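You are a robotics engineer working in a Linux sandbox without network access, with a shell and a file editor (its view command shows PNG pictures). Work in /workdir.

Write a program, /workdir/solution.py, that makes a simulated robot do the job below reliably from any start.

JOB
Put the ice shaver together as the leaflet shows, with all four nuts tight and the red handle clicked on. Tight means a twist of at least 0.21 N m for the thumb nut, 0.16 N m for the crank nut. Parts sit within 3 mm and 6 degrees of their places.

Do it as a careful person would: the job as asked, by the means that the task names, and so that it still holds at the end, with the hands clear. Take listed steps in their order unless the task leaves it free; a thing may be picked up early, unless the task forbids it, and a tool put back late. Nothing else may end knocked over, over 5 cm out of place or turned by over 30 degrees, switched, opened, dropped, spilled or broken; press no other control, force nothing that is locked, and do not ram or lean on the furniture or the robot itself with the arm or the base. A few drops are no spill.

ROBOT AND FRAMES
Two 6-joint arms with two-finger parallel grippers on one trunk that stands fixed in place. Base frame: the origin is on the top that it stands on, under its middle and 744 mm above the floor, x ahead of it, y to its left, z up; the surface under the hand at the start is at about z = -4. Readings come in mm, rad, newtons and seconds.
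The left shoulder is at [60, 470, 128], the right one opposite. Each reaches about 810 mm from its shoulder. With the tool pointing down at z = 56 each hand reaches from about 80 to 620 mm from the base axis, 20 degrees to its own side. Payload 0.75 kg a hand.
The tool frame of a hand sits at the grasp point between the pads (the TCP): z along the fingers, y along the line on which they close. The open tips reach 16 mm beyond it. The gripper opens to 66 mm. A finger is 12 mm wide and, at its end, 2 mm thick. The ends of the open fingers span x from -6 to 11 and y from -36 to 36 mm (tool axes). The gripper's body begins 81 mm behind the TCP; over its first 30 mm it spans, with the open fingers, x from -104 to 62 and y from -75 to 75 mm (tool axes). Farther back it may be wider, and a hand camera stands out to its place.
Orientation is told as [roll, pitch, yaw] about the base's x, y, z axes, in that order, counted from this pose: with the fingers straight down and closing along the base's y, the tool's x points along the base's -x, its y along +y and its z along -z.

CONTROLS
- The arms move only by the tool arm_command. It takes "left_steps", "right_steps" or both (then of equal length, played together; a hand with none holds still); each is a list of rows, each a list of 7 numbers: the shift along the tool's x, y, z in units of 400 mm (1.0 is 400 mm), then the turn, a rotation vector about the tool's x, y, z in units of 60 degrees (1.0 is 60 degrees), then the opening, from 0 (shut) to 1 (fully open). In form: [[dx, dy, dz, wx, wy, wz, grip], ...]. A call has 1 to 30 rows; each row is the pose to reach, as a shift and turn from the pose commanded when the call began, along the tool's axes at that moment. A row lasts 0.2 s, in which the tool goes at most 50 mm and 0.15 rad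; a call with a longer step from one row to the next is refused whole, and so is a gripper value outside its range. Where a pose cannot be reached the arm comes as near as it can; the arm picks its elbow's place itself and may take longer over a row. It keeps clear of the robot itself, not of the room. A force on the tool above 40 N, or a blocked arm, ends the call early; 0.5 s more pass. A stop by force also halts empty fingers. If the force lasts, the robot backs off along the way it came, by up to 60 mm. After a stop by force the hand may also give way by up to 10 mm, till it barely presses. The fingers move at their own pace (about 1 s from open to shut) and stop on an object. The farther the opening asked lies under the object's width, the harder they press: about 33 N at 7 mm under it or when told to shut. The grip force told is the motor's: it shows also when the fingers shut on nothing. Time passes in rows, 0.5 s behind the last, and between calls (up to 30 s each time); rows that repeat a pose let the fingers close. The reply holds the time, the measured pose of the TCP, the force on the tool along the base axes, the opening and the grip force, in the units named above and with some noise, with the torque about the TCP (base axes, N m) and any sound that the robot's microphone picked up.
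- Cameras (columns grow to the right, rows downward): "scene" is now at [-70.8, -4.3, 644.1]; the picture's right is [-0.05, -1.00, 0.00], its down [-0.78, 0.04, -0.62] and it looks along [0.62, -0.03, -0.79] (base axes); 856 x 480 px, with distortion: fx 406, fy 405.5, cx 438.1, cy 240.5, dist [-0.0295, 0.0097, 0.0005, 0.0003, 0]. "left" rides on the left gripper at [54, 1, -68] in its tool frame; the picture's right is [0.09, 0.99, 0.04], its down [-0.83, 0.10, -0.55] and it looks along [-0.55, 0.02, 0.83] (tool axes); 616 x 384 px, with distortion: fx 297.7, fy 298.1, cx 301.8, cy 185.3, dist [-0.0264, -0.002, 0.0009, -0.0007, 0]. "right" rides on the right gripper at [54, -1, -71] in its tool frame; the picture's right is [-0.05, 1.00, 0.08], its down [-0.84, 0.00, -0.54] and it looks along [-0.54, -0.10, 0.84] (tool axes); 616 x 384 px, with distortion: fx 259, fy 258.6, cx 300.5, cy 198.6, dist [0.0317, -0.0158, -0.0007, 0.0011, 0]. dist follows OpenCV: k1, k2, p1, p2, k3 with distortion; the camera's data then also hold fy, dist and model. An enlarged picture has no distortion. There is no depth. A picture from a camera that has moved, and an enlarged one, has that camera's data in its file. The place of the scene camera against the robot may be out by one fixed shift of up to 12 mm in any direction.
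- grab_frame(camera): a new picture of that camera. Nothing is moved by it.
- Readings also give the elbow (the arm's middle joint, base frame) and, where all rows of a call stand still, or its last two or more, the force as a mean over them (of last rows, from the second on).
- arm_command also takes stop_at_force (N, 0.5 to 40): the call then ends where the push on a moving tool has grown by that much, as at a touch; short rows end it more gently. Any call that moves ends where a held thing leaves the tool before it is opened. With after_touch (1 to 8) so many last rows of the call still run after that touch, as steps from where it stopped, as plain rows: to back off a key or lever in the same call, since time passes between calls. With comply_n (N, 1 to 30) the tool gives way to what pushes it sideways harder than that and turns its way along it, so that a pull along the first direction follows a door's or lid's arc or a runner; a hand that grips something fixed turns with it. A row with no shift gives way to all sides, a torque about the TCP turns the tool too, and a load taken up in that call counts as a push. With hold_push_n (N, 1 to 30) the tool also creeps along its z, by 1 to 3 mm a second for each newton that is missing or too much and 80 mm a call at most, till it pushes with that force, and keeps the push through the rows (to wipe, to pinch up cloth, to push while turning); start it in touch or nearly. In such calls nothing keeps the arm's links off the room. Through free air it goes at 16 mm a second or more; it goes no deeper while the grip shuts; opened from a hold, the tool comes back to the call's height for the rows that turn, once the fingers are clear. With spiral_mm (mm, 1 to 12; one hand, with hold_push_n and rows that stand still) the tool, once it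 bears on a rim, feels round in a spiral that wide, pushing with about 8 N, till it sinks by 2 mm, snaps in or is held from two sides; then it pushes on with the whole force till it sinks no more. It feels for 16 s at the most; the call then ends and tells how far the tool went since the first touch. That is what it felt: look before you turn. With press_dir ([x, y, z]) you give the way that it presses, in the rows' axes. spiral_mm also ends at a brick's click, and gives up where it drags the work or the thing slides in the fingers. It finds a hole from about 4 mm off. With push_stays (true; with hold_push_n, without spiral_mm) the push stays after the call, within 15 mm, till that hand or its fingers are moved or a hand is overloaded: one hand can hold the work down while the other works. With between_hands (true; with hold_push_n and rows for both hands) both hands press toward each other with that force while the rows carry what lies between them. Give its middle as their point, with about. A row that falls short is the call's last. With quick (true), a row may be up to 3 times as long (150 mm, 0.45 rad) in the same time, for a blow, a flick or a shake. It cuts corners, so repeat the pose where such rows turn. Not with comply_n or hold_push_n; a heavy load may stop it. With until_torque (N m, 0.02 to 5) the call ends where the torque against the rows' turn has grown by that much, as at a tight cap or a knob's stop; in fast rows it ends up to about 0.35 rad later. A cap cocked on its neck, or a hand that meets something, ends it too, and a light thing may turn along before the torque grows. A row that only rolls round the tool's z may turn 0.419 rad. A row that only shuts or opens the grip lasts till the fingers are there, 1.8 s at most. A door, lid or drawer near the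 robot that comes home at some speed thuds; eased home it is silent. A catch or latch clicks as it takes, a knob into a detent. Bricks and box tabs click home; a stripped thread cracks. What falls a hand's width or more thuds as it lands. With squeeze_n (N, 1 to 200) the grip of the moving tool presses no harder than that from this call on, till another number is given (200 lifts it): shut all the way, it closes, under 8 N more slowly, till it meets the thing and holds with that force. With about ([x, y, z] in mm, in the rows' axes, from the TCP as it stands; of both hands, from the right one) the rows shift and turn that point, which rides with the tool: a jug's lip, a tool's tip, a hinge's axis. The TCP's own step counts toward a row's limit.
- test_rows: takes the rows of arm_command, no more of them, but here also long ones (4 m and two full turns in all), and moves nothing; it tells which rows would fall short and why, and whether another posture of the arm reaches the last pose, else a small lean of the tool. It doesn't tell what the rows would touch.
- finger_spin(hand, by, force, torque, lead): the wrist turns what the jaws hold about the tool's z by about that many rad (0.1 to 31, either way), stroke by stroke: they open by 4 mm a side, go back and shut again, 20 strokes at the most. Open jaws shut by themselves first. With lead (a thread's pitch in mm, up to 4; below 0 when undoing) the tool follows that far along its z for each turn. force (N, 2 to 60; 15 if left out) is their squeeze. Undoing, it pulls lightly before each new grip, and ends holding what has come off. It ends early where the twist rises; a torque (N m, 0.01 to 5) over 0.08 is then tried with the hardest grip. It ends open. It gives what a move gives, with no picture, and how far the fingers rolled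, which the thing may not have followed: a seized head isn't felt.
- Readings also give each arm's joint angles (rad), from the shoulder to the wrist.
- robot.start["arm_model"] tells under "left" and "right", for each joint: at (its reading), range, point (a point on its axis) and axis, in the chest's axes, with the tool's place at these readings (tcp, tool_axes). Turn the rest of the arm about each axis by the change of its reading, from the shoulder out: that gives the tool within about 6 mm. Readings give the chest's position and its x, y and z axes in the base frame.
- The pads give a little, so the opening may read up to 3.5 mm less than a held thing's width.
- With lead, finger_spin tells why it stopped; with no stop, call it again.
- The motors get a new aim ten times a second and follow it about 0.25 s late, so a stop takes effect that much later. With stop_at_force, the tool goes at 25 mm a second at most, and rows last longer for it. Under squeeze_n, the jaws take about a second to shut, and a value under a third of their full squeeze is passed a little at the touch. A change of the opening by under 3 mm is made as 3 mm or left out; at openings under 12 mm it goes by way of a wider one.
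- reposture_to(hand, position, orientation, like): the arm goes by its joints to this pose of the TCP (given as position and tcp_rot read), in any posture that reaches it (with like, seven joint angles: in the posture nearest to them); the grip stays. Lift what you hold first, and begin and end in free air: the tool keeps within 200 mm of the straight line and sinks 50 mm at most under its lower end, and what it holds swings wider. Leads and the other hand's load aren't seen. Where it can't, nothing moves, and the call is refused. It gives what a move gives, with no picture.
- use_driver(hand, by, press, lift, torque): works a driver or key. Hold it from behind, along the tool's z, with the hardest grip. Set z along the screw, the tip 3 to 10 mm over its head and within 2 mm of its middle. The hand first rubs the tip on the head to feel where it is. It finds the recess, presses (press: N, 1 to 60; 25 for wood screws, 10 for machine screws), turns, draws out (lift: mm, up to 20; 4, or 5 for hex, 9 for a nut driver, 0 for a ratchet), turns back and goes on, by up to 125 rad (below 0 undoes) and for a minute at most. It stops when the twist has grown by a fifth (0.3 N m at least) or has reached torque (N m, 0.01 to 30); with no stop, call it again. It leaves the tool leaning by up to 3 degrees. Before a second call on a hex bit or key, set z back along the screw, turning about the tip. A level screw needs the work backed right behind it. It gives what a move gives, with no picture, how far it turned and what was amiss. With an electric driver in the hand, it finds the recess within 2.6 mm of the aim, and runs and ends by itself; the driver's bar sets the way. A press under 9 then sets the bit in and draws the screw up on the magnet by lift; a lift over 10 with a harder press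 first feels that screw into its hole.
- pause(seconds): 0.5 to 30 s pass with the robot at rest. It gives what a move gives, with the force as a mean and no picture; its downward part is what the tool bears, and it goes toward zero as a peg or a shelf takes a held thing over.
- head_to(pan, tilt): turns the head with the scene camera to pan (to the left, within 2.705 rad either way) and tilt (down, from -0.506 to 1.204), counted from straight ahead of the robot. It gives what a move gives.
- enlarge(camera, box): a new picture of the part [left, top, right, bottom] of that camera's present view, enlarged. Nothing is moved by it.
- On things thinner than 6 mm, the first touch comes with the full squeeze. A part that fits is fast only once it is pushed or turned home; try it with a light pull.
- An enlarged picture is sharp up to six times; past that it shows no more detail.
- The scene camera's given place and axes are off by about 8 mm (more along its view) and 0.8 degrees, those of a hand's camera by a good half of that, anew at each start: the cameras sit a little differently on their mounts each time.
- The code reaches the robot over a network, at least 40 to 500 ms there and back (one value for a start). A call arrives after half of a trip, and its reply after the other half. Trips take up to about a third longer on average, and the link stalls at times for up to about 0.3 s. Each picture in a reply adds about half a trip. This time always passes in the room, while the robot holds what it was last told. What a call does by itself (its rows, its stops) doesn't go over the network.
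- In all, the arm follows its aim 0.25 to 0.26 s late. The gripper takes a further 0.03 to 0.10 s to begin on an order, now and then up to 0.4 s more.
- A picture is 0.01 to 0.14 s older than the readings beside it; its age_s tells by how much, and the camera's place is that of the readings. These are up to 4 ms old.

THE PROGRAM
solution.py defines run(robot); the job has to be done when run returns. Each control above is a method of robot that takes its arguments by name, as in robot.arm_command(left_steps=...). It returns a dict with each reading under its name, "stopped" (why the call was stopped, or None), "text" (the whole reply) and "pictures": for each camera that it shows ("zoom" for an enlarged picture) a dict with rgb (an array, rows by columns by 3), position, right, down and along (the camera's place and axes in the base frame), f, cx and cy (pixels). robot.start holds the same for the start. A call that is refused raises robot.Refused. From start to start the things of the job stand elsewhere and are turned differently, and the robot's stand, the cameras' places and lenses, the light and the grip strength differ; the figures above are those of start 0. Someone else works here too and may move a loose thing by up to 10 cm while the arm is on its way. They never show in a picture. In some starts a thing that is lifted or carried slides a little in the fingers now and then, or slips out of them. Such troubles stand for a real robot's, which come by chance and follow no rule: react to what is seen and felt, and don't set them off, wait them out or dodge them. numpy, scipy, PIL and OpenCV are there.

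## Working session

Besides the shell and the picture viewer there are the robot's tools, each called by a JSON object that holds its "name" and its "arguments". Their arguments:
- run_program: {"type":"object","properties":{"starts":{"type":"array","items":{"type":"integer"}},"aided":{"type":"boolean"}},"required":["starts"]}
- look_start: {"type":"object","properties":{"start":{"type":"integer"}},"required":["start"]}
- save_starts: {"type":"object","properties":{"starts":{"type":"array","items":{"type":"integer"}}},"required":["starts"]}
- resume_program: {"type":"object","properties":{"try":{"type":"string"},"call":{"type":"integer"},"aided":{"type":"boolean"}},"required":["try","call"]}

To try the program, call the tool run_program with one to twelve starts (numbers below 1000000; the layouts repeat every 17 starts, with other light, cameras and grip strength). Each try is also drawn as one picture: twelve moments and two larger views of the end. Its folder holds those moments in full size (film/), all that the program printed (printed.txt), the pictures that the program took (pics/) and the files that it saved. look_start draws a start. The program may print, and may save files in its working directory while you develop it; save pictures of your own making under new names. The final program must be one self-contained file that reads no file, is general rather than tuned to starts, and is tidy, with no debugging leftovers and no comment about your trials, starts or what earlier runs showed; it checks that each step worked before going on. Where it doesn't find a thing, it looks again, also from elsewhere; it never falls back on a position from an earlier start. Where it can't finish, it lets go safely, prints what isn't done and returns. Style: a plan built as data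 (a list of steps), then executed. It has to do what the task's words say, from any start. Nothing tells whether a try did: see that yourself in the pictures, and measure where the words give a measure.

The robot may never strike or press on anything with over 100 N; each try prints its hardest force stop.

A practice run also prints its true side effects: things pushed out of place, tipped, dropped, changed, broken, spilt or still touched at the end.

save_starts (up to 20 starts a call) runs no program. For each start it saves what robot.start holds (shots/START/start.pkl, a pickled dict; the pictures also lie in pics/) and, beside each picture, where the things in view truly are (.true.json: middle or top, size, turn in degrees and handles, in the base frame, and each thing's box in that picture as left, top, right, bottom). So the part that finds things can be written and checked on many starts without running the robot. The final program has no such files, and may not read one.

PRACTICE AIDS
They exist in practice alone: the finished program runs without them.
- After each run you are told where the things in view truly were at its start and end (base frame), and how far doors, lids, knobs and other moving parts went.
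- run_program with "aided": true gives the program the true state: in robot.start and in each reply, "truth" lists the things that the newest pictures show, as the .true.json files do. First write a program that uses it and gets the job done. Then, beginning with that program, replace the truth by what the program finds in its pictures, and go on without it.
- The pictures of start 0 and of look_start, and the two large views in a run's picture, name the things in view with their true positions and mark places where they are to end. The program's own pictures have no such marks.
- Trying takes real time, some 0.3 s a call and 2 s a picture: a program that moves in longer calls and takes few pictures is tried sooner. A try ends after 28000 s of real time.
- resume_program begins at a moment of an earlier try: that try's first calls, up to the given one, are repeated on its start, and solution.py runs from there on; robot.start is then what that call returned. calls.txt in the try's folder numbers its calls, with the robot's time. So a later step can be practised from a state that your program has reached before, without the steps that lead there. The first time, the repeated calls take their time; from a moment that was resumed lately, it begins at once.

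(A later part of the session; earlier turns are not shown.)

```bash
cd /workdir; ls; wc -l src/* exp/*.py; ls dev; free -m
```

```text
dev
exp
old
pics
runs
shots
solution.py
src
start0
   102 src/10_geometry.py
   135 src/20_shapes.py
   133 src/25_parts.py
   259 src/30_vision.py
   347 src/40_arms.py
   236 src/50_bench.py
   270 src/60_cell.py
   670 src/70_fitter.py
    74 src/80_plan.py
    48 exp/drop.py
    80 exp/harness.py
    23 exp/probe.py
    31 exp/r.py
    18 exp/survey_log.py
  2426 total
a.jpg
a.png
an1.py
an2.py
an3.py
at.sh
b.jpg
b.png
bodies.pkl
build.sh
c.png
cal.py
cal16.pkl
cal3.pkl
cal5.pkl
dry.py
dryfall.py
ends.py
fall.py
falls.sh
fc.py
felt.py
fing.py
fp.py
last.sh
load.py
m0.png
m1.png
mont.py
nut.py
ov.py
post.py
reach.py
rel.py
screws.py
stiff.py
sub.py
sv.py
t.py
tools.py
top.py
track.py
tray.py
turns.py
x0.py
               total        used        free      shared  buff/cache   available
Mem:            3984         358        3604          13         266        3626
Swap:              0           0           0
```

```bash
cd /workdir; cat src/10_geometry* src/20_shapes* src/25_parts*
```

```text
"""Assembles the ice shaver with two arms, guided by shape models fitted to the camera pictures."""

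from collections import namedtuple
from itertools import islice, product

import cv2
import numpy as np
from scipy.ndimage import label, maximum_filter
from scipy.spatial import ConvexHull
from scipy.spatial.transform import Rotation

# ---------------------------------------------------------------- geometry

UP = np.array([0.0, 0.0, 1.0])
DOWN = np.diag([-1.0, 1.0, -1.0])


def pose(p=(0, 0, 0), R=None):
    T = np.eye(4)
    T[:3, 3] = p
    if R is not None:
        T[:3, :3] = R
    return T


def turn(vector):
    return cv2.Rodrigues(np.array(vector, float))[0]


def turn_vector(R):
    return Rotation.from_matrix(R[:3, :3]).as_rotvec()


def inverse(T):
    return pose(-T[:3, :3].T @ T[:3, 3], T[:3, :3].T)


def carry(T, points):
    return np.asarray(points, float) @ T[:3, :3].T + T[:3, 3]


def step_pose(step):
    return pose(step[:3], turn(step[3:]))


def step_between(A, B):
    """Shift and turn from pose A to pose B, in A's axes."""
    D = inverse(A) @ B
    return np.r_[D[:3, 3], turn_vector(D)]


def upright(p, yaw=0.0):
    return pose(p, turn(UP * yaw))


def twisted(T, axis, angle, drop=0.0):
    """A pose turned clockwise about an upright axis, and lowered."""
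    return upright(axis - UP * drop, -angle) @ pose(-axis) @ T


def yaw_of(T):
    return np.arctan2(T[1, 0], T[0, 0])


def lean_of(T):
    return np.arccos(np.clip(T[2, 2], -1, 1))


def wrap(angle, period=2 * np.pi):
    return (angle + period / 2) % period - period / 2


def norm(v):
    return np.linalg.norm(v, axis=-1)


def unit(v):
    return v / (norm(v)[..., None] + 1e-12)


class Frame:
    """A pose that rides on another frame, or on the room."""

    def __init__(self, T, parent=None):
        self.T, self.parent = T, parent

    def world(self):
        return self.T if self.parent is None else self.parent.world() @ self.T

    def chain(self):
        return [self] + ([] if self.parent is None else self.parent.chain())

    def attach(self, parent):
        T = self.world()
        self.T = T if parent is None else inverse(parent.world()) @ T
        self.parent = parent

    @property
    def p(self):
        return self.world()[:3, 3].copy()


# ---------------------------------------------------------------- shapes

class Shape:
    """The edges that a part shows and the solids with which it hides others (mm, at nominal size)."""

    def __init__(self, opaque=True):
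        self.rings, self.walls, self.lines, self.domes = [], [], [], []
        self.tubes, self.blocks = [], []
        self.opaque = opaque
        self.corners, self.ball = np.zeros((0, 3)), (np.zeros(3), 0.0)

    def enclose(self, corners):
        self.corners = np.vstack([self.corners, corners])
        middle = (self.corners.min(0) + self.corners.max(0)) / 2
        self.ball = middle, norm(self.corners - middle).max()
        return self

    def ring(self, r, z, at=(0, 0)):
        self.rings.append((*at, r, z))
        return self

    def wall(self, r0, z0, r1, z1, at=(0, 0)):
        self.walls.append((*at, r0, z0, r1, z1))
        return self

    def solid(self, r, z0, z1, bore=0, at=(0, 0)):
        self.tubes.append((*at, bore, r, z0, z1))
        return self.enclose(np.vstack([circle(12) * r + (*at, z) for z in (z0, z1)]))

    def drum(self, r, z0, z1, bore=0, at=(0, 0)):
        return self.ring(r, z0, at).ring(r, z1, at).wall(r, z0, r, z1, at).solid(r, z0, z1, bore, at)

    def pin(self, r, z0, z1, at=(0, 0)):
        """A drum with a chamfered top."""
        return self.ring(r, z0, at).ring(r - 0.7, z1, at).wall(r, z0, r, z1 - 1, at).solid(r, z0, z1 - 0.7, 0, at)

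    def dome(self, r, z, bend, low, high):
        """A rounded shoulder: an arc of radius bend about (r, z), between two slopes, turned about the axis."""
        self.domes.append((r, z, bend, low, high))
        return self

    def line(self, a, b):
        self.lines.append((np.array(a, float), np.array(b, float)))
        return self

    def block(self, corners):
        self.blocks.append(np.unique(ConvexHull(corners).equations.round(6), axis=0))
        return self.enclose(corners)

    def outline(self, eye, gap):
        """Points and tangents of all edges and silhouettes, as seen from eye, about gap apart."""
        pieces = []

        def straight(a, b):
            n = max(int(norm(b - a) / gap), 1)
            pieces.append((a + np.outer((np.arange(n) + 0.5) / n, b - a), np.tile(unit(b - a), (n, 1))))

        def round_about(r):
            return circle(max(int(2 * np.pi * r / gap), 10))

        for x, y, r, z in self.rings:
            out = round_about(r)
            pieces.append((out * r + (x, y, z), np.c_[-out[:, 1], out[:, 0], out[:, 2]]))
        for x, y, r0, z0, r1, z1 in self.walls:
            d = eye - (x, y, z0)
            reach = (r0 + (r1 - r0) / (z1 - z0) * d[2]) / max(norm(d[:2]), 1e-6)
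            for side in (-1, 1):
                if abs(reach) < 0.95:
                    a = np.arctan2(d[1], d[0]) + side * np.arccos(reach)
                    out = np.array([np.cos(a), np.sin(a), 0])
                    straight(out * r0 + (x, y, z0), out * r1 + (x, y, z1))
                else:
                    pieces.append((np.zeros((0, 3)), np.zeros((0, 3))))
        for a, b in self.lines:
            straight(a, b)
        for r, z, bend, low, high in self.domes:
            out = round_about(8 * (r + bend))
            d = eye - (out * r + UP * z)
            across, height = (d * out).sum(1), d[:, 2]
            spread = np.arccos(np.minimum(bend / np.hypot(across, height), 1))
            slope = np.concatenate([wrap(np.arctan2(height, across) + s * spread) for s in (-1, 1)])
            out = np.vstack([out, out])
            normal = out * np.cos(slope)[:, None] + np.outer(np.sin(slope), UP)
            P = out * r + UP * z + bend * normal
            way = np.cumsum(np.minimum(norm(P - np.roll(P, 1, 0)), gap)) // gap
            keep = (slope > low) & (slope < high) & (way != np.roll(way, 1))
            pieces.append((P[keep], unit(np.cross(normal, eye - P))[keep]))
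        edge = np.concatenate([np.full(len(P), i) for i, (P, _) in enumerate(pieces)])
        return np.vstack([P for P, _ in pieces]), np.vstack([t for _, t in pieces]), edge

    def hides(self, P, eye, shrink=0.25):
        """Which of the points lie behind or inside this shape."""
        d = eye - P
        hidden = np.zeros(len(P), bool)
        rise = np.where(np.abs(d[:, 2]) < 1e-6, 1e-6, d[:, 2])
        flat = d[:, 0] ** 2 + d[:, 1] ** 2 + 1e-9
        for x, y, bore, r, z0, z1 in self.tubes:
            ta, tb = (z0 + shrink - P[:, 2]) / rise, (z1 - shrink - P[:, 2]) / rise
            t0, t1 = np.maximum(np.minimum(ta, tb), 0), np.minimum(np.maximum(ta, tb), 1)
            px, py = P[:, 0] - x, P[:, 1] - y
            b, c = px * d[:, 0] + py * d[:, 1], px * px + py * py
            near, first, last = ((flat * t + 2 * b) * t + c for t in (np.clip(-b / flat, t0, t1), t0, t1))
            inner = (bore + shrink) ** 2 if bore else -1
            hidden |= (t0 < t1) & (near < (r - shrink) ** 2) & (np.maximum(first, last) > inner)
        for planes in self.blocks:
            outside, rate = P @ planes[:, :3].T + planes[:, 3] + shrink, d @ planes[:, :3].T + 1e-12
            t = -outside / rate
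            hidden |= np.where(rate < 0, t, 0).max(1).clip(0) < np.where(rate > 0, t, 1).min(1).clip(None, 1)
        return hidden

    def distance(self, P):
        """How far each point lies outside the shape."""
        least = np.full(len(P), np.inf)
        for x, y, bore, r, z0, z1 in self.tubes:
            radius = np.hypot(P[:, 0] - x, P[:, 1] - y)
            across = np.maximum(radius - r, bore - radius) if bore else radius - r
            height = np.maximum(P[:, 2] - z1, z0 - P[:, 2])
            least = np.minimum(least, np.hypot(across.clip(0), height.clip(0)) + np.maximum(across, height).clip(None, 0))
        for planes in self.blocks:
            least = np.minimum(least, (P @ planes[:, :3].T + planes[:, 3]).max(1))
        return least

    def points(self):
        return np.vstack([self.outline(np.array(eye), 6.0)[0] for eye in ((500.0, 0, 20), (0, 500.0, 20))])


def circle(count):
    a = np.linspace(0, 2 * np.pi, count, endpoint=False)
    return np.c_[np.cos(a), np.sin(a), 0 * a]


def box(xs, ys, zs):
    return np.array([(x, y, z) for x in xs for y in ys for z in zs], float)


# ---------------------------------------------------------------- the parts (mm, at nominal size)

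ROD_CIRCLE = 74.0
ROD_ANGLES = np.radians([90, 210, 330])
RODS = [(ROD_CIRCLE * np.cos(a), ROD_CIRCLE * np.sin(a)) for a in ROD_ANGLES]
PIN = (75.0, 0.0)
TRAY = 8.0


def base_shape():
    shape = Shape().solid(94, 0, 12).solid(91, 0, 15).dome(91.1, 11, 4, -0.1, 1.5)
    shape.drum(34, 15, 20, 30.5).ring(29.5, 18).ring(29.5, 15).solid(31, 14, 18, 29.5)
    for at in RODS:
        shape.wall(3.9, 15, 3.9, 115, at).solid(3.9, 12, 116, 0, at)
        shape.ring(3.9, 15, at).ring(3.9, 104.3, at).ring(2.95, 116.8, at)
    return shape


def deck_shape():
    shape = Shape().drum(46, 0, 8, 23).ring(23, 8).ring(23, 0).drum(34, 8, 26, 29.7).ring(31.5, 26).ring(29.7, 8)
    for a, at in zip(ROD_ANGLES, RODS):
        T = upright((0, 0, 0), a)
        shape.drum(14, 0, 8, 4.7, at).ring(4.7, 8, at).block(carry(T, box((40, 66), (-11, 11), (0, 8.6))))
        for y in (-11, 11):
            for z in (0, 8):
                shape.line(*carry(T, [(45, y, z), (65, y, z)]))
    return shape


def crank_shape():
    shape = Shape().drum(12, 0, 20, 4.5).ring(4.4, 20).pin(3.3, 10, 28, PIN).block(box((10, 83), (-7, 7), (2, 10)))
    for y, z in ((6.8, 2.3), (6.8, 9.8)):
        shape.line((11, -y, z), (82, -y, z)).line((11, y, z), (82, y, z)).line((76 + y, -6, z), (76 + y, 6, z))
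    return shape


def cup_shape():
    shape = Shape().ring(30.2, 52).ring(29.4, 52).wall(28.2, 2, 30.2, 52).dome(26.2, 2, 2, -1.5, 0)
    return shape.solid(27, 0, 1.5).solid(28.2, 1, 20, 27.5).solid(28.9, 19, 37, 28.2).solid(29.6, 36, 52, 28.95)


def chamber_shape():
    return Shape(opaque=False).ring(28.7, 2).ring(29, 61.6).ring(25.2, 61.5).wall(29, 2, 29, 62).solid(29, 0, 62, 25.3)


def handle_shape():
    shape = Shape().ring(8.8, 0).wall(8.8, 0, 8.8, 22).solid(8.8, 0, 40).solid(12, 26, 38)
    return shape.dome(3, 32.9, 10.5, 0, 1.3).dome(7.4, 26.5, 6, -1.1, 0)


def nut_shape(bore):
    return Shape().drum(13.8, 4, 15, bore).drum(9, 0, 4, bore).ring(bore, 15).ring(bore + 1, 0)


def tray_shape(depth, width):
    """The rim of a tray."""
    shape, corners = Shape(), box((-depth / 2, depth / 2), (-width / 2, width / 2), (0,))[[0, 1, 3, 2]]
    for a, b in zip(corners, np.roll(corners, 1, 0)):
        foot = np.array([a, b, a - 4 * np.sign(a), b - 4 * np.sign(b)])
        shape.block(np.vstack([foot, foot + UP * 14])).line(a, b).line(a + UP * 14, b + UP * 14)
    return shape


SHAPES = {
    "left tray": tray_shape(250, 290),
    "right tray": tray_shape(220, 270),
    "base": base_shape(),
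    "cup": cup_shape(),
    "leg": Shape().drum(10, 0, 80, 4.5).ring(4.5, 78.5).ring(4.5, 1.5),
    "deck": deck_shape(),
    "thumb nut": nut_shape(4.25),
    "disc": Shape().drum(29, 0, 3).drum(5.95, 3, 15.1),
    "chamber": chamber_shape(),
    "pusher": Shape().drum(24.25, 7.9, 13.4).pin(7, 13.4, 84).pin(4.35, 84, 101.7).pin(2.8, 101.7, 112.8),
    "head": Shape().drum(29, 6.7, 22, 10).drum(24.8, 1.8, 6.7, 10).ring(11.5, 22).ring(10.3, 20.5),
    "bush": Shape().drum(15, 13, 23, 7.3).drum(9.9, 1, 13, 7.3).ring(7.3, 23).ring(8.3, 0),
    "crank": crank_shape(),
    "crank nut": nut_shape(3.25),
    "handle": handle_shape(),
}

Looks = namedtuple("Looks", "count colour patch level period")
LOOKS = {
    "base": Looks(1, "teal", (55, 15), 0, 120),
    "cup": Looks(1, None, (0, 0), TRAY, 0),
    "leg": Looks(3, "pale", (8, 80), TRAY, 0),
    "deck": Looks(1, "teal", (40, 8), TRAY, 120),
    "thumb nut": Looks(3, "yellow", (10, 15), TRAY, 0),
    "disc": Looks(1, "pale", (25, 3), TRAY, 0),
    "chamber": Looks(1, None, (0, 0), TRAY, 0),
    "pusher": Looks(1, "pale", (18, 13), TRAY + 3, 0),
    "head": Looks(1, "teal", (20, 22), TRAY, 0),
    "bush": Looks(1, "yellow", (11, 23), TRAY, 0),
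    "crank": Looks(1, "pale", (8, 20), TRAY + 7, 360),
    "crank nut": Looks(1, "black", (10, 15), TRAY, 0),
    "handle": Looks(1, "red", (8, 32), TRAY, 0),
}

LEANING = ("pusher", "crank", "handle")

# A standing part is taken with the fingertips at a height, this far off its axis, and tilted by no more than this.
Hold = namedtuple("Hold", "width height offset tilt")
HOLDS = {
    "cup": Hold(1, 37, 29.4, 30),
    "leg": Hold(20, 60, 0, 20),
    "deck": Hold(4.3, 11, 31.85, 40),
    "thumb nut": Hold(28, 4.5, 0, 30),
    "disc": Hold(12, 5, 0, 20),
    "chamber": Hold(58, 46, 0, 30),
    "pusher": Hold(14, 68, 0, 40),
    "head": Hold(58, 9.5, 0, 40),
    "bush": Hold(30, 16, 0, 40),
    "crank": Hold(24, 11.5, 0, 40),
    "crank nut": Hold(28, 4.5, 0, 30),
    "handle": Hold(27, 24, 0, 40),
}

# A fallen part lies at one of its rests. It is taken by the waist and let go at one of its drops (leans in degrees).
Waist = namedtuple("Waist", "width height offset rests drops")
WAISTS = {
    "cup": Waist(59, 37, 0, (88, 180), (0, 15, 88, 180)),
    "leg": Waist(20, 62, 0, (90,), (0, 90)),
    "thumb nut": Waist(28, 5.5, 0, (90, 180), (0, 15, 30, 90, 100, 180)),
    "disc": Waist(58, 1.5, 0, (152,), (60, 72, 152)),
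    "chamber": Waist(58, 42, 0, (90,), (0, 15, 90)),
    "pusher": Waist(14, 64, 0, (102,), (0, 102)),
    "head": Waist(58, 12, 0, (90, 180), (0, 20, 40, 90, 180)),
    "bush": Waist(30, 13.5, 0, (90, 180), (0, 12, 90, 100, 180)),
    "crank nut": Waist(28, 5.5, 0, (90, 180), (0, 15, 30, 90, 100, 180)),
    "handle": Waist(27, 30, 0, (80,), (0, 80)),
}
```

```bash
cd /workdir; cat src/30_vision*
```

```text
# ---------------------------------------------------------------- pictures

class Body(Frame):
    """A shape at a pose; size is its scale against the nominal one."""

    def __init__(self, shape, T, size=1.0, parent=None):
        super().__init__(T, parent)
        self.shape, self.size = shape, size

    @property
    def middle(self):
        return self.to_world(self.shape.ball[0])

    def may_hide(self, other, eye):
        a, b = self.middle - eye, other.middle - eye
        reach = sum(np.arcsin(min(body.shape.ball[1] * body.size / norm(d), 1)) for body, d in ((self, a), (other, b)))
        return a @ b > np.cos(reach) * norm(a) * norm(b)

    def to_world(self, points):
        return carry(self.world(), np.asarray(points, float) * self.size)

    def to_own(self, points):
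        return carry(inverse(self.world()), points) / self.size

    def gap(self, points):
        return self.size * self.shape.distance(self.to_own(points)).min()


def camera_pose(picture):
    axes = np.array([picture["right"], picture["down"], picture["along"]], float).T
    return pose(picture["position"], Rotation.from_matrix(axes).as_matrix())


class View:
    """A picture with its lens, taken from a camera frame."""

    def __init__(self, picture, camera):
        self.camera = camera
        self.rgb = np.asarray(picture["rgb"])
        self.smooth = cv2.GaussianBlur(self.rgb.astype(np.float32), (0, 0), 0.8)
        self.f = np.array([picture["f"], picture.get("fy", picture["f"])], float)
        self.centre = np.array([picture["cx"], picture["cy"]], float)
        self.dist = np.array(picture.get("dist", np.zeros(5)), float)
        self.limits = np.array(self.rgb.shape[1::-1])
        self.field, self.blur, self.blurred = None, 0.0, None

    def project(self, points):
        c = carry(inverse(self.camera.world()), points)
        depth = np.maximum(c[..., 2], 1.0)
        x, y = np.clip(c[..., 0] / depth, -1.7, 1.7), np.clip(c[..., 1] / depth, -1.2, 1.2)
        if self.dist.any():
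            k1, k2, p1, p2, k3 = self.dist
            r2 = np.minimum(x * x + y * y, 2.8)
            gain = 1 + r2 * (k1 + r2 * (k2 + r2 * k3))
            x, y = (x * gain + 2 * p1 * x * y + p2 * (r2 + 2 * x * x),
                    y * gain + p1 * (r2 + 2 * y * y) + 2 * p2 * x * y)
        return np.stack([x, y], -1) * self.f + self.centre

    def inside(self, pixels, margin=3):
        half = (self.limits - 1) / 2
        return (np.abs(pixels[..., 0] - half[0]) < half[0] - margin) & (np.abs(pixels[..., 1] - half[1]) < half[1] - margin)

    def pixel_size(self, point):
        return max(carry(inverse(self.camera.world()), point)[2], 60.0) / self.f[0]

    def edges(self, body, hiders, gap=4.0):
        """The body's visible edge points, their pixels and their normals in the picture."""
        eye = self.camera.p
        P, tangent, edge = body.shape.outline(body.to_own(eye), gap * self.pixel_size(body.to_world(UP * 20)))
        P, tangent = body.to_world(P), tangent @ body.world()[:3, :3].T
        u = self.project(P)
        seen = np.flatnonzero(self.inside(u))
        for other in hiders:
            if len(seen) and other.shape.opaque and other.may_hide(body, eye):
                seen = seen[~other.shape.hides(other.to_own(P[seen]), other.to_own(eye))]
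        P, u = P[seen], u[seen]
        along = unit(self.project(P + 0.05 * tangent[seen]) - u)
        return P, u, np.c_[-along[:, 1], along[:, 0]], edge[seen]

    def direction_field(self, blur):
        """Edge direction at each pixel as a doubled-angle vector, of length near 1 on a clear edge."""
        if self.field is None:
            image = cv2.GaussianBlur(self.smooth, (0, 0), 0.6)
            gx, gy = (cv2.Sobel(image, cv2.CV_32F, i, 1 - i, scale=0.125) for i in (1, 0))
            xx, xy, yy = (gx * gx).sum(2), (gx * gy).sum(2), (gy * gy).sum(2)
            power = xx + yy
            floor = 3 * np.median(power) + 2 + 0.5 * cv2.GaussianBlur(power, (0, 0), 2.5)
            self.field = np.dstack([xx - yy, 2 * xy]) / (power + floor)[..., None]
        if abs(blur - self.blur) > 0.05 * blur:
            self.blur, self.blurred = blur, cv2.GaussianBlur(self.field, (0, 0), blur) * float(np.hypot(1, blur / 1.6))
        return self.blurred

    def agreement(self, pixels, normals, blur):
        """How well the picture's edges run as told at these pixels, from -1 to 1."""
        index = np.rint(pixels).astype(int)
        field = self.direction_field(blur)[index[..., 1].clip(0, self.limits[1] - 1),
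                                           index[..., 0].clip(0, self.limits[0] - 1)]
        nx, ny = normals[..., 0], normals[..., 1]
        return (field[..., 0] * (nx * nx - ny * ny) + field[..., 1] * 2 * nx * ny) * self.inside(pixels, 0)

    def crossings(self, pixels, normals, reach):
        """Offsets along each normal at which the picture has an edge, and how clear each one is."""
        offsets = np.arange(-reach - 2, reach + 2.1, 1.0)
        line = pixels[:, None] + offsets[:, None] * normals[:, None]
        side = np.c_[-normals[:, 1], normals[:, 0]][:, None]
        left, mid, right = (cv2.remap(self.smooth, (line + k * side).astype(np.float32), None, cv2.INTER_LINEAR,
                                      borderMode=cv2.BORDER_REPLICATE) for k in (-1.5, 0, 1.5))
        profile = (left + mid + right) / 3
        slope = norm(profile[:, 2:] - profile[:, :-2]) / 2
        before, here, after = slope[:, :-2], slope[:, 1:-1], slope[:, 2:]
        askew = norm(right - left)[:, 2:-2] / 3
        peak = (here > before) & (here >= after)
        shift = np.where(peak, 0.5 * (after - before) / np.maximum(2 * here - before - after, 1e-6), 0)
        return offsets[2:-2] + shift, peak * here ** 2 / (here ** 2 + 4 * askew ** 2 + 3.0 ** 2) * (here > 1.2)

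    def colour(self, points):
        u = np.rint(self.project(points)).astype(int).clip(0, self.limits - 1)
        return np.median(self.smooth[u[..., 1], u[..., 0]], -2)


class Loose:
    """A frame that a fit may move, with what is believed of it beforehand."""

    def __init__(self, frame, spread, mean=None):
        self.frame = frame
        self.mean = frame.T.copy() if mean is None else mean
        spread = np.asarray(spread, float)
        self.weight = np.diag(spread ** -2.0) if spread.ndim == 1 else np.linalg.inv(spread)
        self.covariance = None


class Trace:
    """The edges of one body in one view, with the picture's edges near them."""

    def __init__(self, view, body, hiders, loose, reach):
        self.view, self.body = view, body
        self.P, self.u, self.n, self.edge = view.edges(body, hiders)
        self.count = len(self.P)
        self.match = np.zeros(self.count)
        if not self.count:
            return
        self.offset, self.clear = view.crossings(self.u, self.n, reach)
        pull = np.stack([((view.project(self.P + 0.05 * e) - self.u) * self.n).sum(1) for e in np.eye(3)], 1) / 0.05
        self.J = np.zeros((self.count, 6 * len(loose)))
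        for i, item in enumerate(loose):
            sign = (item.frame in body.chain()) - (item.frame in view.camera.chain())
            if sign:
                T = item.frame.world()
                own = pull @ T[:3, :3]
                self.J[:, 6 * i:6 * i + 6] = sign * np.c_[own, np.cross(carry(inverse(T), self.P), own)]
        self.noise = np.hypot(0.5, 0.15 / view.pixel_size(self.P.mean(0))) * np.sqrt(1 + self.count / 40)

    def targets(self, step, window):
        """Where each point's edge is taken to be, and how much that counts."""
        weight = self.clear * np.exp(-0.5 * ((self.offset - (self.J @ step)[:, None]) / window) ** 2)
        self.match = weight.max(1)
        weight = weight ** 2
        total = weight.sum(1) + 1e-9
        self.found = (weight * self.offset).sum(1) / total
        return self.found, self.match / self.noise ** 2


def fit(sights, loose, windows=(4, 2, 1.2)):
    """Moves the loose frames until the bodies' edges lie on the pictures' edges.

    sights holds (view, bodies, hiders). Returns the last traces by (view, body).
    """
    size = 6 * len(loose)
    for window in windows:
        traces = [Trace(view, body, hiders, loose, int(2.5 * window) + 2)
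                  for view, bodies, hiders in sights for body in bodies]
        prior, pull = np.zeros((size, size)), np.zeros(size)
        for i, item in enumerate(loose):
            own = slice(6 * i, 6 * i + 6)
            prior[own, own] = item.weight
            pull[own] = item.weight @ step_between(item.frame.T, item.mean)
        step = np.zeros(size)
        for _ in range(5):
            H, g = prior.copy(), pull.copy()
            for trace in traces:
                if trace.count:
                    found, weight = trace.targets(step, window)
                    H += trace.J.T @ (trace.J * weight[:, None])
                    g += trace.J.T @ (weight * found)
            step = np.linalg.solve(H, g)
        covariance = np.linalg.inv(H)
        for i, item in enumerate(loose):
            own = slice(6 * i, 6 * i + 6)
            item.frame.T = item.frame.T @ step_pose(step[own])
            item.covariance = covariance[own, own]
    return {(trace.view, trace.body): trace for trace in traces}


def best_view(views, point):
    return min(views, key=lambda view: (np.abs(view.project(point) - view.limits / 2) - view.limits / 2).max())


def scan(views, part, reach, grid, yaws):
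    """The three likeliest places of a part, slid level by up to reach and turned by the yaws: (score, pose)."""
    start, centre = part.T, part.patch().mean(0)
    xs, ys = (np.arange(-r, r + grid / 2, grid) for r in reach)
    shifts = np.dstack(np.meshgrid(xs, ys, 0.0, indexing="ij"))
    hopeful = part.looks_right(views, shifts)
    scores = np.zeros((len(yaws), len(xs), len(ys)))
    for layer, yaw in zip(scores, yaws if hopeful.any() else ()):
        part.T = twisted(start, centre, yaw)
        view = best_view(views, part.middle)
        blur = max(0.5 * grid / view.pixel_size(part.p), 0.7)
        P, _, normals, _ = view.edges(part, [part], 3.0)
        some = slice(None, None, len(P) // 110 + 1)
        if len(P) > 8:
            pixels = view.project(P[some] + shifts[hopeful, None])
            layer[hopeful] = view.agreement(pixels, normals[some], blur).clip(-1, 0.8).mean(-1)
    part.T = start
    best = scores.max(0)
    peaks = np.argwhere((best == maximum_filter(best, int(8 / grid) | 1)) & (best > 0.15))
    return [(best[i, j], pose(shifts[i, j]) @ twisted(start, centre, yaws[scores[:, i, j].argmax()]))
            for i, j in sorted(peaks, key=lambda k: -best[tuple(k)])[:3]]


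def likeliest(sights, T, ranges, keep=1):
    """Tries every shift and turn in the six ranges, about the pose T and along its axes, on the bodies in sight.

    Returns the best of them as transforms of the room.
    """
    steps = np.stack(np.meshgrid(*ranges, indexing="ij"), -1)
    flat = steps.reshape(-1, 6)
    turns = Rotation.from_rotvec(flat[:, 3:] @ T[:3, :3].T).as_matrix()
    shifts = T[:3, 3] - turns @ T[:3, 3] + flat[:, :3] @ T[:3, :3].T
    scores = -0.03 * norm(flat / (np.abs(flat).max(0) + 1e-9))
    for view, bodies, hiders in sights:
        found = [view.edges(body, hiders, 5.0) for body in bodies]
        P, normals = (np.vstack([item[k] for item in found]) for k in (0, 2))
        some = slice(None, None, len(P) * len(flat) // 3000000 + 1)
        for batch in np.array_split(np.arange(len(flat)), len(flat) // 1000 + 1):
            moved = P[some] @ turns[batch].transpose(0, 2, 1) + shifts[batch, None]
            scores[batch] += view.agreement(view.project(moved), normals[some], 2.0).sum(1) / (len(P[some]) + 20)
    scores = scores.reshape(steps.shape[:-1])
    peaks = sorted(np.flatnonzero(scores == maximum_filter(scores, 3)), key=lambda k: -scores.flat[k])
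    return [pose(shifts[k], turns[k]) for k in peaks[:keep]]


def span(reach, step):
    return np.arange(-(reach // step), reach // step + 1) * step


def likeness(view, body, hiders, blur=0.7):
    """How well a picture bears a body out: near 0 where nothing is, about 0.6 where it is."""
    _, pixels, normals, _ = view.edges(body, [body, *hiders], 3.0)
    return view.agreement(pixels, normals, blur).sum() / (len(pixels) + 10)


def quality(traces, body=None):
    """The share of edge points, of one body or of all, that the pictures bear out."""
    match = [trace.match for (_, other), trace in traces.items() if body in (None, other)]
    match = np.concatenate(match + [np.zeros(3)])
    return match.mean()
```

```bash
cd /workdir; cat src/40_arms*
```

```text
# ---------------------------------------------------------------- arms

class Trouble(Exception):
    """Something did not go as planned."""


class Camera(Frame):
    def __init__(self, robot, name, T, parent=None):
        super().__init__(T, parent)
        self.robot, self.name = robot, name
        self.picture = robot.start["pictures"][name]
        self.lens = View(self.picture, self)

    def wide(self):
        self.picture = self.robot.grab_frame(camera=self.name)["pictures"][self.name]
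        return View(self.picture, self)

    def close(self, centre, half):
        """An enlarged view that spans about half (mm, across and down) to each side of a point."""
        limits = self.lens.limits
        half = np.clip(np.divide(half, self.lens.pixel_size(centre)), 20, limits / 2)
        middle = np.clip(self.lens.project(centre), half, limits - half)
        reply = self.robot.enlarge(camera=self.name, box=np.r_[middle - half, middle + half].round().tolist())
        self.picture = reply["pictures"]["zoom"]
        return View(self.picture, self)


class Linkage:
    """An arm's joints: swing, lean of the upper arm, elbow bend, forearm roll, wrist bend and tool roll."""

    AXES = np.eye(3)[[2, 1, 1, 2, 1, 2]]
    LOW = np.array([-2.0, -0.6, 0.25, -2.6, 0.25, -3.0])
    HIGH = np.array([2.0, 1.37, 2.8, 2.6, 2.17, 3.0])
    SOFTNESS = np.array([0, 2.1, 2.0, 10, 10, 0]) / 1000

    def __init__(self, start, side):
        model = start["arm_model"][side]
        shoulder, elbow, wrist = np.array(model["point"], float)[[1, 3, 5]]
        self.shoulder = shoulder + start["chest position"]
        self.upper, self.fore, self.tool = norm(elbow - shoulder), norm(wrist - elbow), norm(model["tcp"] - wrist)

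    def frames(self, q):
        """The tool's pose, and a point on each joint's axis with that axis."""
        p, R, points, axes = self.shoulder, np.eye(3), [], []
        for axis, angle, length in zip(self.AXES, q, (0, self.upper, self.fore, 0, self.tool, 0)):
            points.append(p)
            axes.append(R @ axis)
            R = R @ turn(axis * angle)
            p = p + length * R[:, 2]
        return pose(p, R), np.array(points), np.array(axes)

    def forward(self, q):
        return self.frames(q)[0]

    def joints(self, T):
        d = T[:3, 3] - self.tool * T[:3, 2] - self.shoulder
        bend = np.arccos(np.clip((d @ d - self.upper ** 2 - self.fore ** 2) / (2 * self.upper * self.fore), -1, 1))
        swing = np.arctan2(d[1], d[0])
        lean = np.arctan2(norm(d[:2]), d[2]) - np.arctan2(self.fore * np.sin(bend), self.upper + self.fore * np.cos(bend))
        R = (turn(UP * swing) @ turn((0, lean + bend, 0))).T @ T[:3, :3]
        return np.array([swing, lean, bend, np.arctan2(R[1, 2], R[0, 2]), lean_of(R), np.arctan2(R[2, 1], -R[2, 0])])

    def allows(self, q, spare=0.03):
        """Whether the joints are within range, with the elbow kept off the wall to the right of the bench."""
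        elbow = self.shoulder[1] + self.upper * np.sin(q[1]) * np.sin(q[0])
        return min(*(q - self.LOW), *(self.HIGH - q), (elbow + abs(self.shoulder[1]) + 40) / self.upper) > spare

    def spine(self, q):
        """Points along the middle of the upper arm and the forearm."""
        points = self.frames(q)[1]
        return np.vstack([np.linspace(points[1], points[2], 8), np.linspace(points[2], points[3], 10)])

    def loads(self, q):
        """The torque of the arm's own weight at each joint (N m)."""
        _, points, axes = self.frames(q)
        masses = ((2, (points[1] + points[2]) / 2, 0.8), (3, (points[2] + 2 * points[3]) / 3, 0.75),
                  (5, (points[4] + points[5]) / 2, 0.9))
        across = np.cross(axes, UP)
        return 9.81e-3 * sum(kg * ((at - points) * across).sum(1) * (np.arange(6) < n) for n, at, kg in masses)

    def torques(self, q, point, force):
        """The torque at each joint with which a point of the tool exerts a force (N m)."""
        T, points, axes = self.frames(q)
        return np.cross(axes, carry(T, point) - points) @ force / 1000

    def stiction(self, q):
        """How far each moving joint trails its aim."""
        return np.array([4.0, 2 + 1.3 * self.loads(q)[1], 10.0, 2.4, 4.0, 5.2]) / 1000

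    def command(self, q):
        """The pose to ask for, so that the arm sags to the joints q."""
        return self.forward(q - self.SOFTNESS * self.loads(q))


FINGERTIP = np.array([3.0, 0.0, 15.5])
OPEN = 66.0
LINK = 45.0
FINGER = np.vstack([box((-3, 9), (-0.5, 2.5), (16.3,)), box((-30, 24), (4, 34), (-60,))])
PALM = [box((-30, 24), (-76, 76), (-112, -79)), box((-30, 24), (-62, 62), (-81, -60)),
        box((-105, 20), (-28, 28), (-140, -80)), box((-35, 35), (-38, 38), (-235, -110))]
LENS = box((38, 68), (-15, 15), (-100, -56))


def finger_shape(side):
    shape = Shape().block(FINGER * (1, side, 1))
    outer, far, near = np.array([(8, 1.5, 15.5), (-1.87, -0.15, 15.5), (8, -0.05, 15.5)])
    for ends in ((outer, outer + (6.97, 15.26, -35)), (far, far + (-18.2, 5.05, -50)), (far, near), (near, outer)):
        shape.line(*np.multiply(ends, (1, side, 1)))
    return shape


def cloud(corners, gap):
    """Points that fill a convex solid, about gap apart."""
    share = np.linspace(0, 1, 25)[:, None, None, None]
    points = np.vstack([corners, (corners[:, None] * share + corners * (1 - share)).reshape(-1, 3)])
    return points[np.unique((points // gap), axis=0, return_index=True)[1]]


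FINGER_POINTS = cloud(FINGER, 5)
PALM_POINTS = np.vstack([cloud(corners, 14) for corners in PALM + [LENS]])


def gripper_points(*openings):
    finger = np.vstack([FINGER_POINTS + (0, opening / 2, 0) for opening in openings])
    return np.vstack([finger, finger * (1, -1, 1), PALM_POINTS])


class Hand(Frame):
    """An arm with its gripper, at its true pose: the readings, put right by errors that are learnt from pictures."""

    OFFSETS, SAG, TOOL, STAND, DRIFT, SCALE = *(slice(k, k + 6) for k in range(0, 30, 6)), 30
    SPREAD = np.r_[[0.045] * 6, 1e-4, 0.008, 0.008, 0.03, 0.03, 1e-4, [3] * 3, [0.015] * 3, [8] * 3, [0.015] * 3,
                   [0.7] * 3, [0.003] * 3, 0.025]
    PLAY = np.diag(np.r_[[0.25] * 3, [0.001] * 3] ** 2)

    def __init__(self, robot, side, head):
        super().__init__(np.eye(4))
        self.robot, self.side, self.head = robot, side, head
        self.linkage = Linkage(robot.start, side)
        self.errors, self.covariance = np.zeros(len(self.SPREAD)), np.diag(self.SPREAD ** 2)
        self.mount = inverse(self.told(robot.start)) @ camera_pose(robot.start["pictures"][side])
        self.camera = Camera(robot, side, self.mount.copy(), self)
        self.fingers = [Body(finger_shape(sign), np.eye(4), parent=self) for sign in (1, -1)]
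        palm = Shape()
        for corners in PALM:
            palm.block(corners)
        self.forearm = Body(Shape().solid(LINK, -self.linkage.fore, 30), np.eye(4), parent=self)
        self.bodies = self.fingers + [Body(shape, np.eye(4), parent=self) for shape in (palm, Shape().block(LENS))]
        self.bodies += [self.forearm, Body(Shape().solid(75, -130, 300), pose(self.linkage.shoulder))]
        self.q = self.aim = self.linkage.joints(self.told(robot.start))
        self.opening, self.held, self.aim_known, self.snaps = OPEN, None, True, 0
        self.read(robot.start)

    def told(self, reply):
        return pose(reply[self.side + "_position"], Rotation.from_euler("xyz", reply[self.side + "_tcp_rot"]).as_matrix() @ DOWN)

    def read(self, reply):
        self.reply = reply
        self.snaps += any(sound in reply.get("text", "") for sound in ("snap", "click"))
        self.width = reply[self.side + "_grip_width"]
        self.force, self.torque = (np.array(reply[self.side + name], float) for name in ("_wrist_force", "_torque"))
        for finger, sign in zip(self.fingers, (1, -1)):
            finger.T = pose((0, sign * self.width / 2, 0))
        self.moved_to(self.told(reply))

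    def moved_to(self, told):
        q = self.linkage.joints(told)
        kept = np.ones(len(self.errors))
        kept[self.DRIFT] = np.exp(-norm(q - self.q) / 0.6)
        self.errors *= kept
        self.covariance = self.covariance * np.outer(kept, kept) + np.diag((1 - kept ** 2) * self.SPREAD ** 2)
        self.q, self.T = q, self.predict(q, self.errors)
        self.forearm.T = pose(-UP * self.linkage.tool, turn(-UP * q[5]) @ turn((0, -q[4], 0)))

    def predict(self, q, errors):
        arm = self.linkage.forward(q + errors[self.OFFSETS] + errors[self.SAG] * self.linkage.loads(q))
        T = step_pose(errors[self.STAND]) @ arm @ step_pose(errors[self.TOOL] + errors[self.DRIFT])
        T[:3, 3] += errors[self.SCALE] * (carry(T, self.camera.T[:3, 3]) - self.head.p)
        return T

    def joints_for(self, T):
        """The joint readings at which the tool truly has this pose."""
        errors, T = self.errors, T.copy()
        T[:3, 3] -= errors[self.SCALE] / (1 + errors[self.SCALE]) * (carry(T, self.camera.T[:3, 3]) - self.head.p)
        arm = inverse(step_pose(errors[self.STAND])) @ T @ inverse(step_pose(errors[self.TOOL] + errors[self.DRIFT]))
        q = level = self.linkage.joints(arm) - errors[self.OFFSETS]
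        for _ in range(2):
            q = level - errors[self.SAG] * self.linkage.loads(q)
        return q

    def reaches(self, T):
        q = self.joints_for(T)
        return q[2] > 0.33 and self.linkage.allows(q)

    def belief(self):
        """This hand as a loose frame for a fit."""
        self.rates = np.stack([step_between(self.T, self.predict(self.q, self.errors + nudge)) / 1e-5
                               for nudge in np.eye(len(self.errors)) * 1e-5], 1)
        return Loose(self, self.rates @ self.covariance @ self.rates.T + self.PLAY)

    def learn(self, belief):
        """Takes in where a fit has put this hand."""
        gain = self.covariance @ self.rates.T @ belief.weight
        self.errors = self.errors + gain @ step_between(belief.mean, self.T)
        self.covariance = self.covariance - gain @ (np.linalg.inv(belief.weight) - belief.covariance) @ gain.T
        self.errors[self.DRIFT] += step_between(self.predict(self.q, self.errors), self.T)
        self.T = self.predict(self.q, self.errors)

    def view(self, centre=None, half=None):
        view = self.camera.wide() if centre is None else self.camera.close(centre, half)
        self.moved_to(camera_pose(self.camera.picture) @ inverse(self.mount))
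        return view

    def send(self, aims, **options):
        """Plays joint aims as rows."""
        short, limits = [], (45, 0.4 if options.get("quick") else 0.14)
        for before, after in zip([self.aim] + aims, aims):
            step = step_between(self.linkage.command(before), self.linkage.command(after))
            short += list(np.linspace(before, after, int((norm(step.reshape(2, 3)) / limits).max()) + 2)[1:])
        for first in range(0, len(short), 20):
            origin, chunk = self.linkage.command(self.aim), short[first:first + 20]
            steps = np.array([step_between(origin, self.linkage.command(q)) for q in chunk])
            rows = np.c_[steps[:, :3] / 400, steps[:, 3:] / np.radians(60), np.full(len(chunk), self.opening / OPEN)]
            try:
                self.read(self.robot.arm_command(**{self.side + "_steps": rows.tolist()}, **options))
            except self.robot.Refused as refusal:
                raise Trouble(f"the {self.side} arm refused: {refusal}")
            stopped = self.reply["stopped"] or ("short by" in self.reply["text"] and "out of reach")
            if stopped:
                self.aim, self.aim_known = self.q, False
                raise Trouble(f"the {self.side} arm stopped: {stopped}")
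            self.aim = chunk[-1]

    def follow(self, path, **options):
        """Moves the joints along a path, with each aim led by as much as friction holds the joint back."""
        lead, extreme, aims = self.aim - self.q, self.q, []
        for q in path:
            stiction = self.linkage.stiction(q)
            way = np.sign(q - extreme) * (np.abs(q - extreme) > 0.15 * stiction)
            lead = np.where(way != 0, way * stiction, lead)
            extreme = np.where(way != 0, q, extreme)
            aims.append(q + lead)
        self.send(aims, **options)

    def straight(self, goal, pace, start=None):
        """A joint path along a straight line, pace (mm) to a row."""
        start = self.T if start is None else start
        step = step_between(start, goal)
        count = int(max(norm(step[:3]) / pace, norm(step[3:]) / 0.09)) + 1
        return [self.joints_for(start @ step_pose(step * (k + 1) / count)) for k in range(count)]

    def swing(self, start, end):
        """A path on which all joints turn evenly."""
        poses = [self.linkage.forward(q) for q in np.linspace(start, end, 9)]
        steps = np.array([step_between(a, b) for a, b in zip(poses, poses[1:])])
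        count = int(8 * max(norm(steps[:, :3]).max() / 28, norm(steps[:, 3:]).max() / 0.1)) + 1
        return list(np.linspace(start, end, count + 1)[1:])

    def go(self, path):
        if not self.linkage.allows(path[-1], 0):
            raise Trouble(f"the {self.side} arm does not reach there")
        self.follow(path)

    def line_to(self, goal, pace=12.0):
        self.go(self.straight(goal, pace))

    def glide(self, goal, pace=10.0):
        """A slow move in free air, whose end also shows how far the robot's aim is from where it was believed."""
        start, path = self.q, self.straight(goal, pace)
        self.go(path)
        moved = np.abs(self.q - start) > 0.6 * self.linkage.stiction(start)
        self.aim = self.aim + 0.3 * moved * np.clip(self.q - path[-1], -0.012, 0.012)

    def ease(self):
        """Stops pressing on whatever the hand touches."""
        self.send([self.q + 0.2 * np.clip(self.aim - self.q, -0.01, 0.01)])

    def wrist_for(self, q, goal, point):
        """The joints q with the wrist set so that a point of the tool lies plumb over its place in the goal pose."""
        T = self.predict(q, self.errors)
        miss = np.r_[(carry(goal, point) - carry(T, point))[:2], turn_vector(goal @ inverse(T))[2]]
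        told, points, axes = self.linkage.frames(q)
        rates = np.c_[np.cross(axes, carry(told, point) - points)[:, :2], axes[:, 2]][3:].T
        return q + np.r_[0, 0, 0, np.linalg.solve(rates, miss).clip(-0.05, 0.05)]

    def trim(self, goal, point, within=0.5):
        """Lines a point of the tool up with the goal by the wrist, while friction holds the large joints still."""
        for _ in range(4):
            if norm((carry(goal, point) - carry(self.T, point))[:2]) > within:
                aim = self.wrist_for(self.q, goal, point)
                aim += np.clip(aim - self.q, -0.001, 0.001)
                self.send([aim + (0, 0.006, 0, 0, 0, 0), aim])

    def lowered(self, goal, point, depth):
        """The aim that lowers a point of the tool by the shoulder alone, with the wrist keeping it over the goal."""
        shoulder = np.eye(6)[1]
        lean = depth / norm((carry(self.T, point) - self.linkage.shoulder)[:2])
        return self.wrist_for(self.q + shoulder * lean, goal, point) + shoulder * self.linkage.stiction(self.q)

    def above(self, goal, point=FINGERTIP):
        return (carry(self.T, point) - carry(goal, point))[2]

    def dip(self, goal, point):
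        """Lowers a trimmed tool the last few millimetres to the goal."""
        depth = max(self.above(goal, point), 0)
        self.send([self.lowered(goal, point, way) for way in np.linspace(0, depth, int(depth / 4) + 2)])

    def wiggle(self, goal, point, depth):
        """Circles and rocks the tool while it bears down lightly, so that a caught part finds its way."""
        aim, phase = self.lowered(goal, point, depth), np.arange(1, 19) * np.pi / 3
        swell = np.sin(phase / 6) ** 2
        self.send(list(aim + np.c_[np.zeros((18, 3)), 0.016 * np.cos(phase), 0.016 * np.sin(phase),
                                   0.05 * np.sin(1.5 * phase)] * np.sqrt(swell)[:, None]))

    def bearing(self, q, point, force):
        """The joints q, each led by as much as it gives when a point of the tool presses down with that force."""
        return q + self.linkage.SOFTNESS * self.linkage.torques(q, point, -UP * force)

    def press(self, goal, point, force):
        """Presses straight down at the goal."""
        q = self.joints_for(goal)
        aim = self.bearing(q, point, force) + self.linkage.stiction(q) * (0, 0.6, 0.6, 0, 0, 0)
        self.send([(self.aim + aim) / 2, aim, aim])

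    def push(self, q, force):
        """Leans on what the hand holds at the joints q, with a force along the room's axes."""
        torques = self.linkage.torques(q, (0, 0, 0), force)
        self.send([q + self.linkage.SOFTNESS * torques + self.linkage.stiction(q) * np.clip(2 * torques, -1, 1)])

    def twisting(self):
        """The torque against a clockwise turn of the tool."""
        return -self.torque @ self.linkage.forward(self.q)[:3, 2]

    def grip(self, opening, squeeze=200):
        self.opening = float(np.clip(opening, 0, OPEN))
        self.send([self.aim], squeeze_n=squeeze)

    def take_aim(self):
        """After a stop the robot's own aim is unknown; a small move to and fro in free air shows it."""
        if not self.aim_known:
            start, lags = self.aim, []
            for aim in (start + 3 * self.linkage.stiction(start) * (1, -1, -1, -1, 1, 1), start):
                self.send(self.swing(self.aim, aim) + [aim])
                lags.append(self.aim - self.q)
            self.aim, self.aim_known = self.aim - np.mean(lags, 0), True
```

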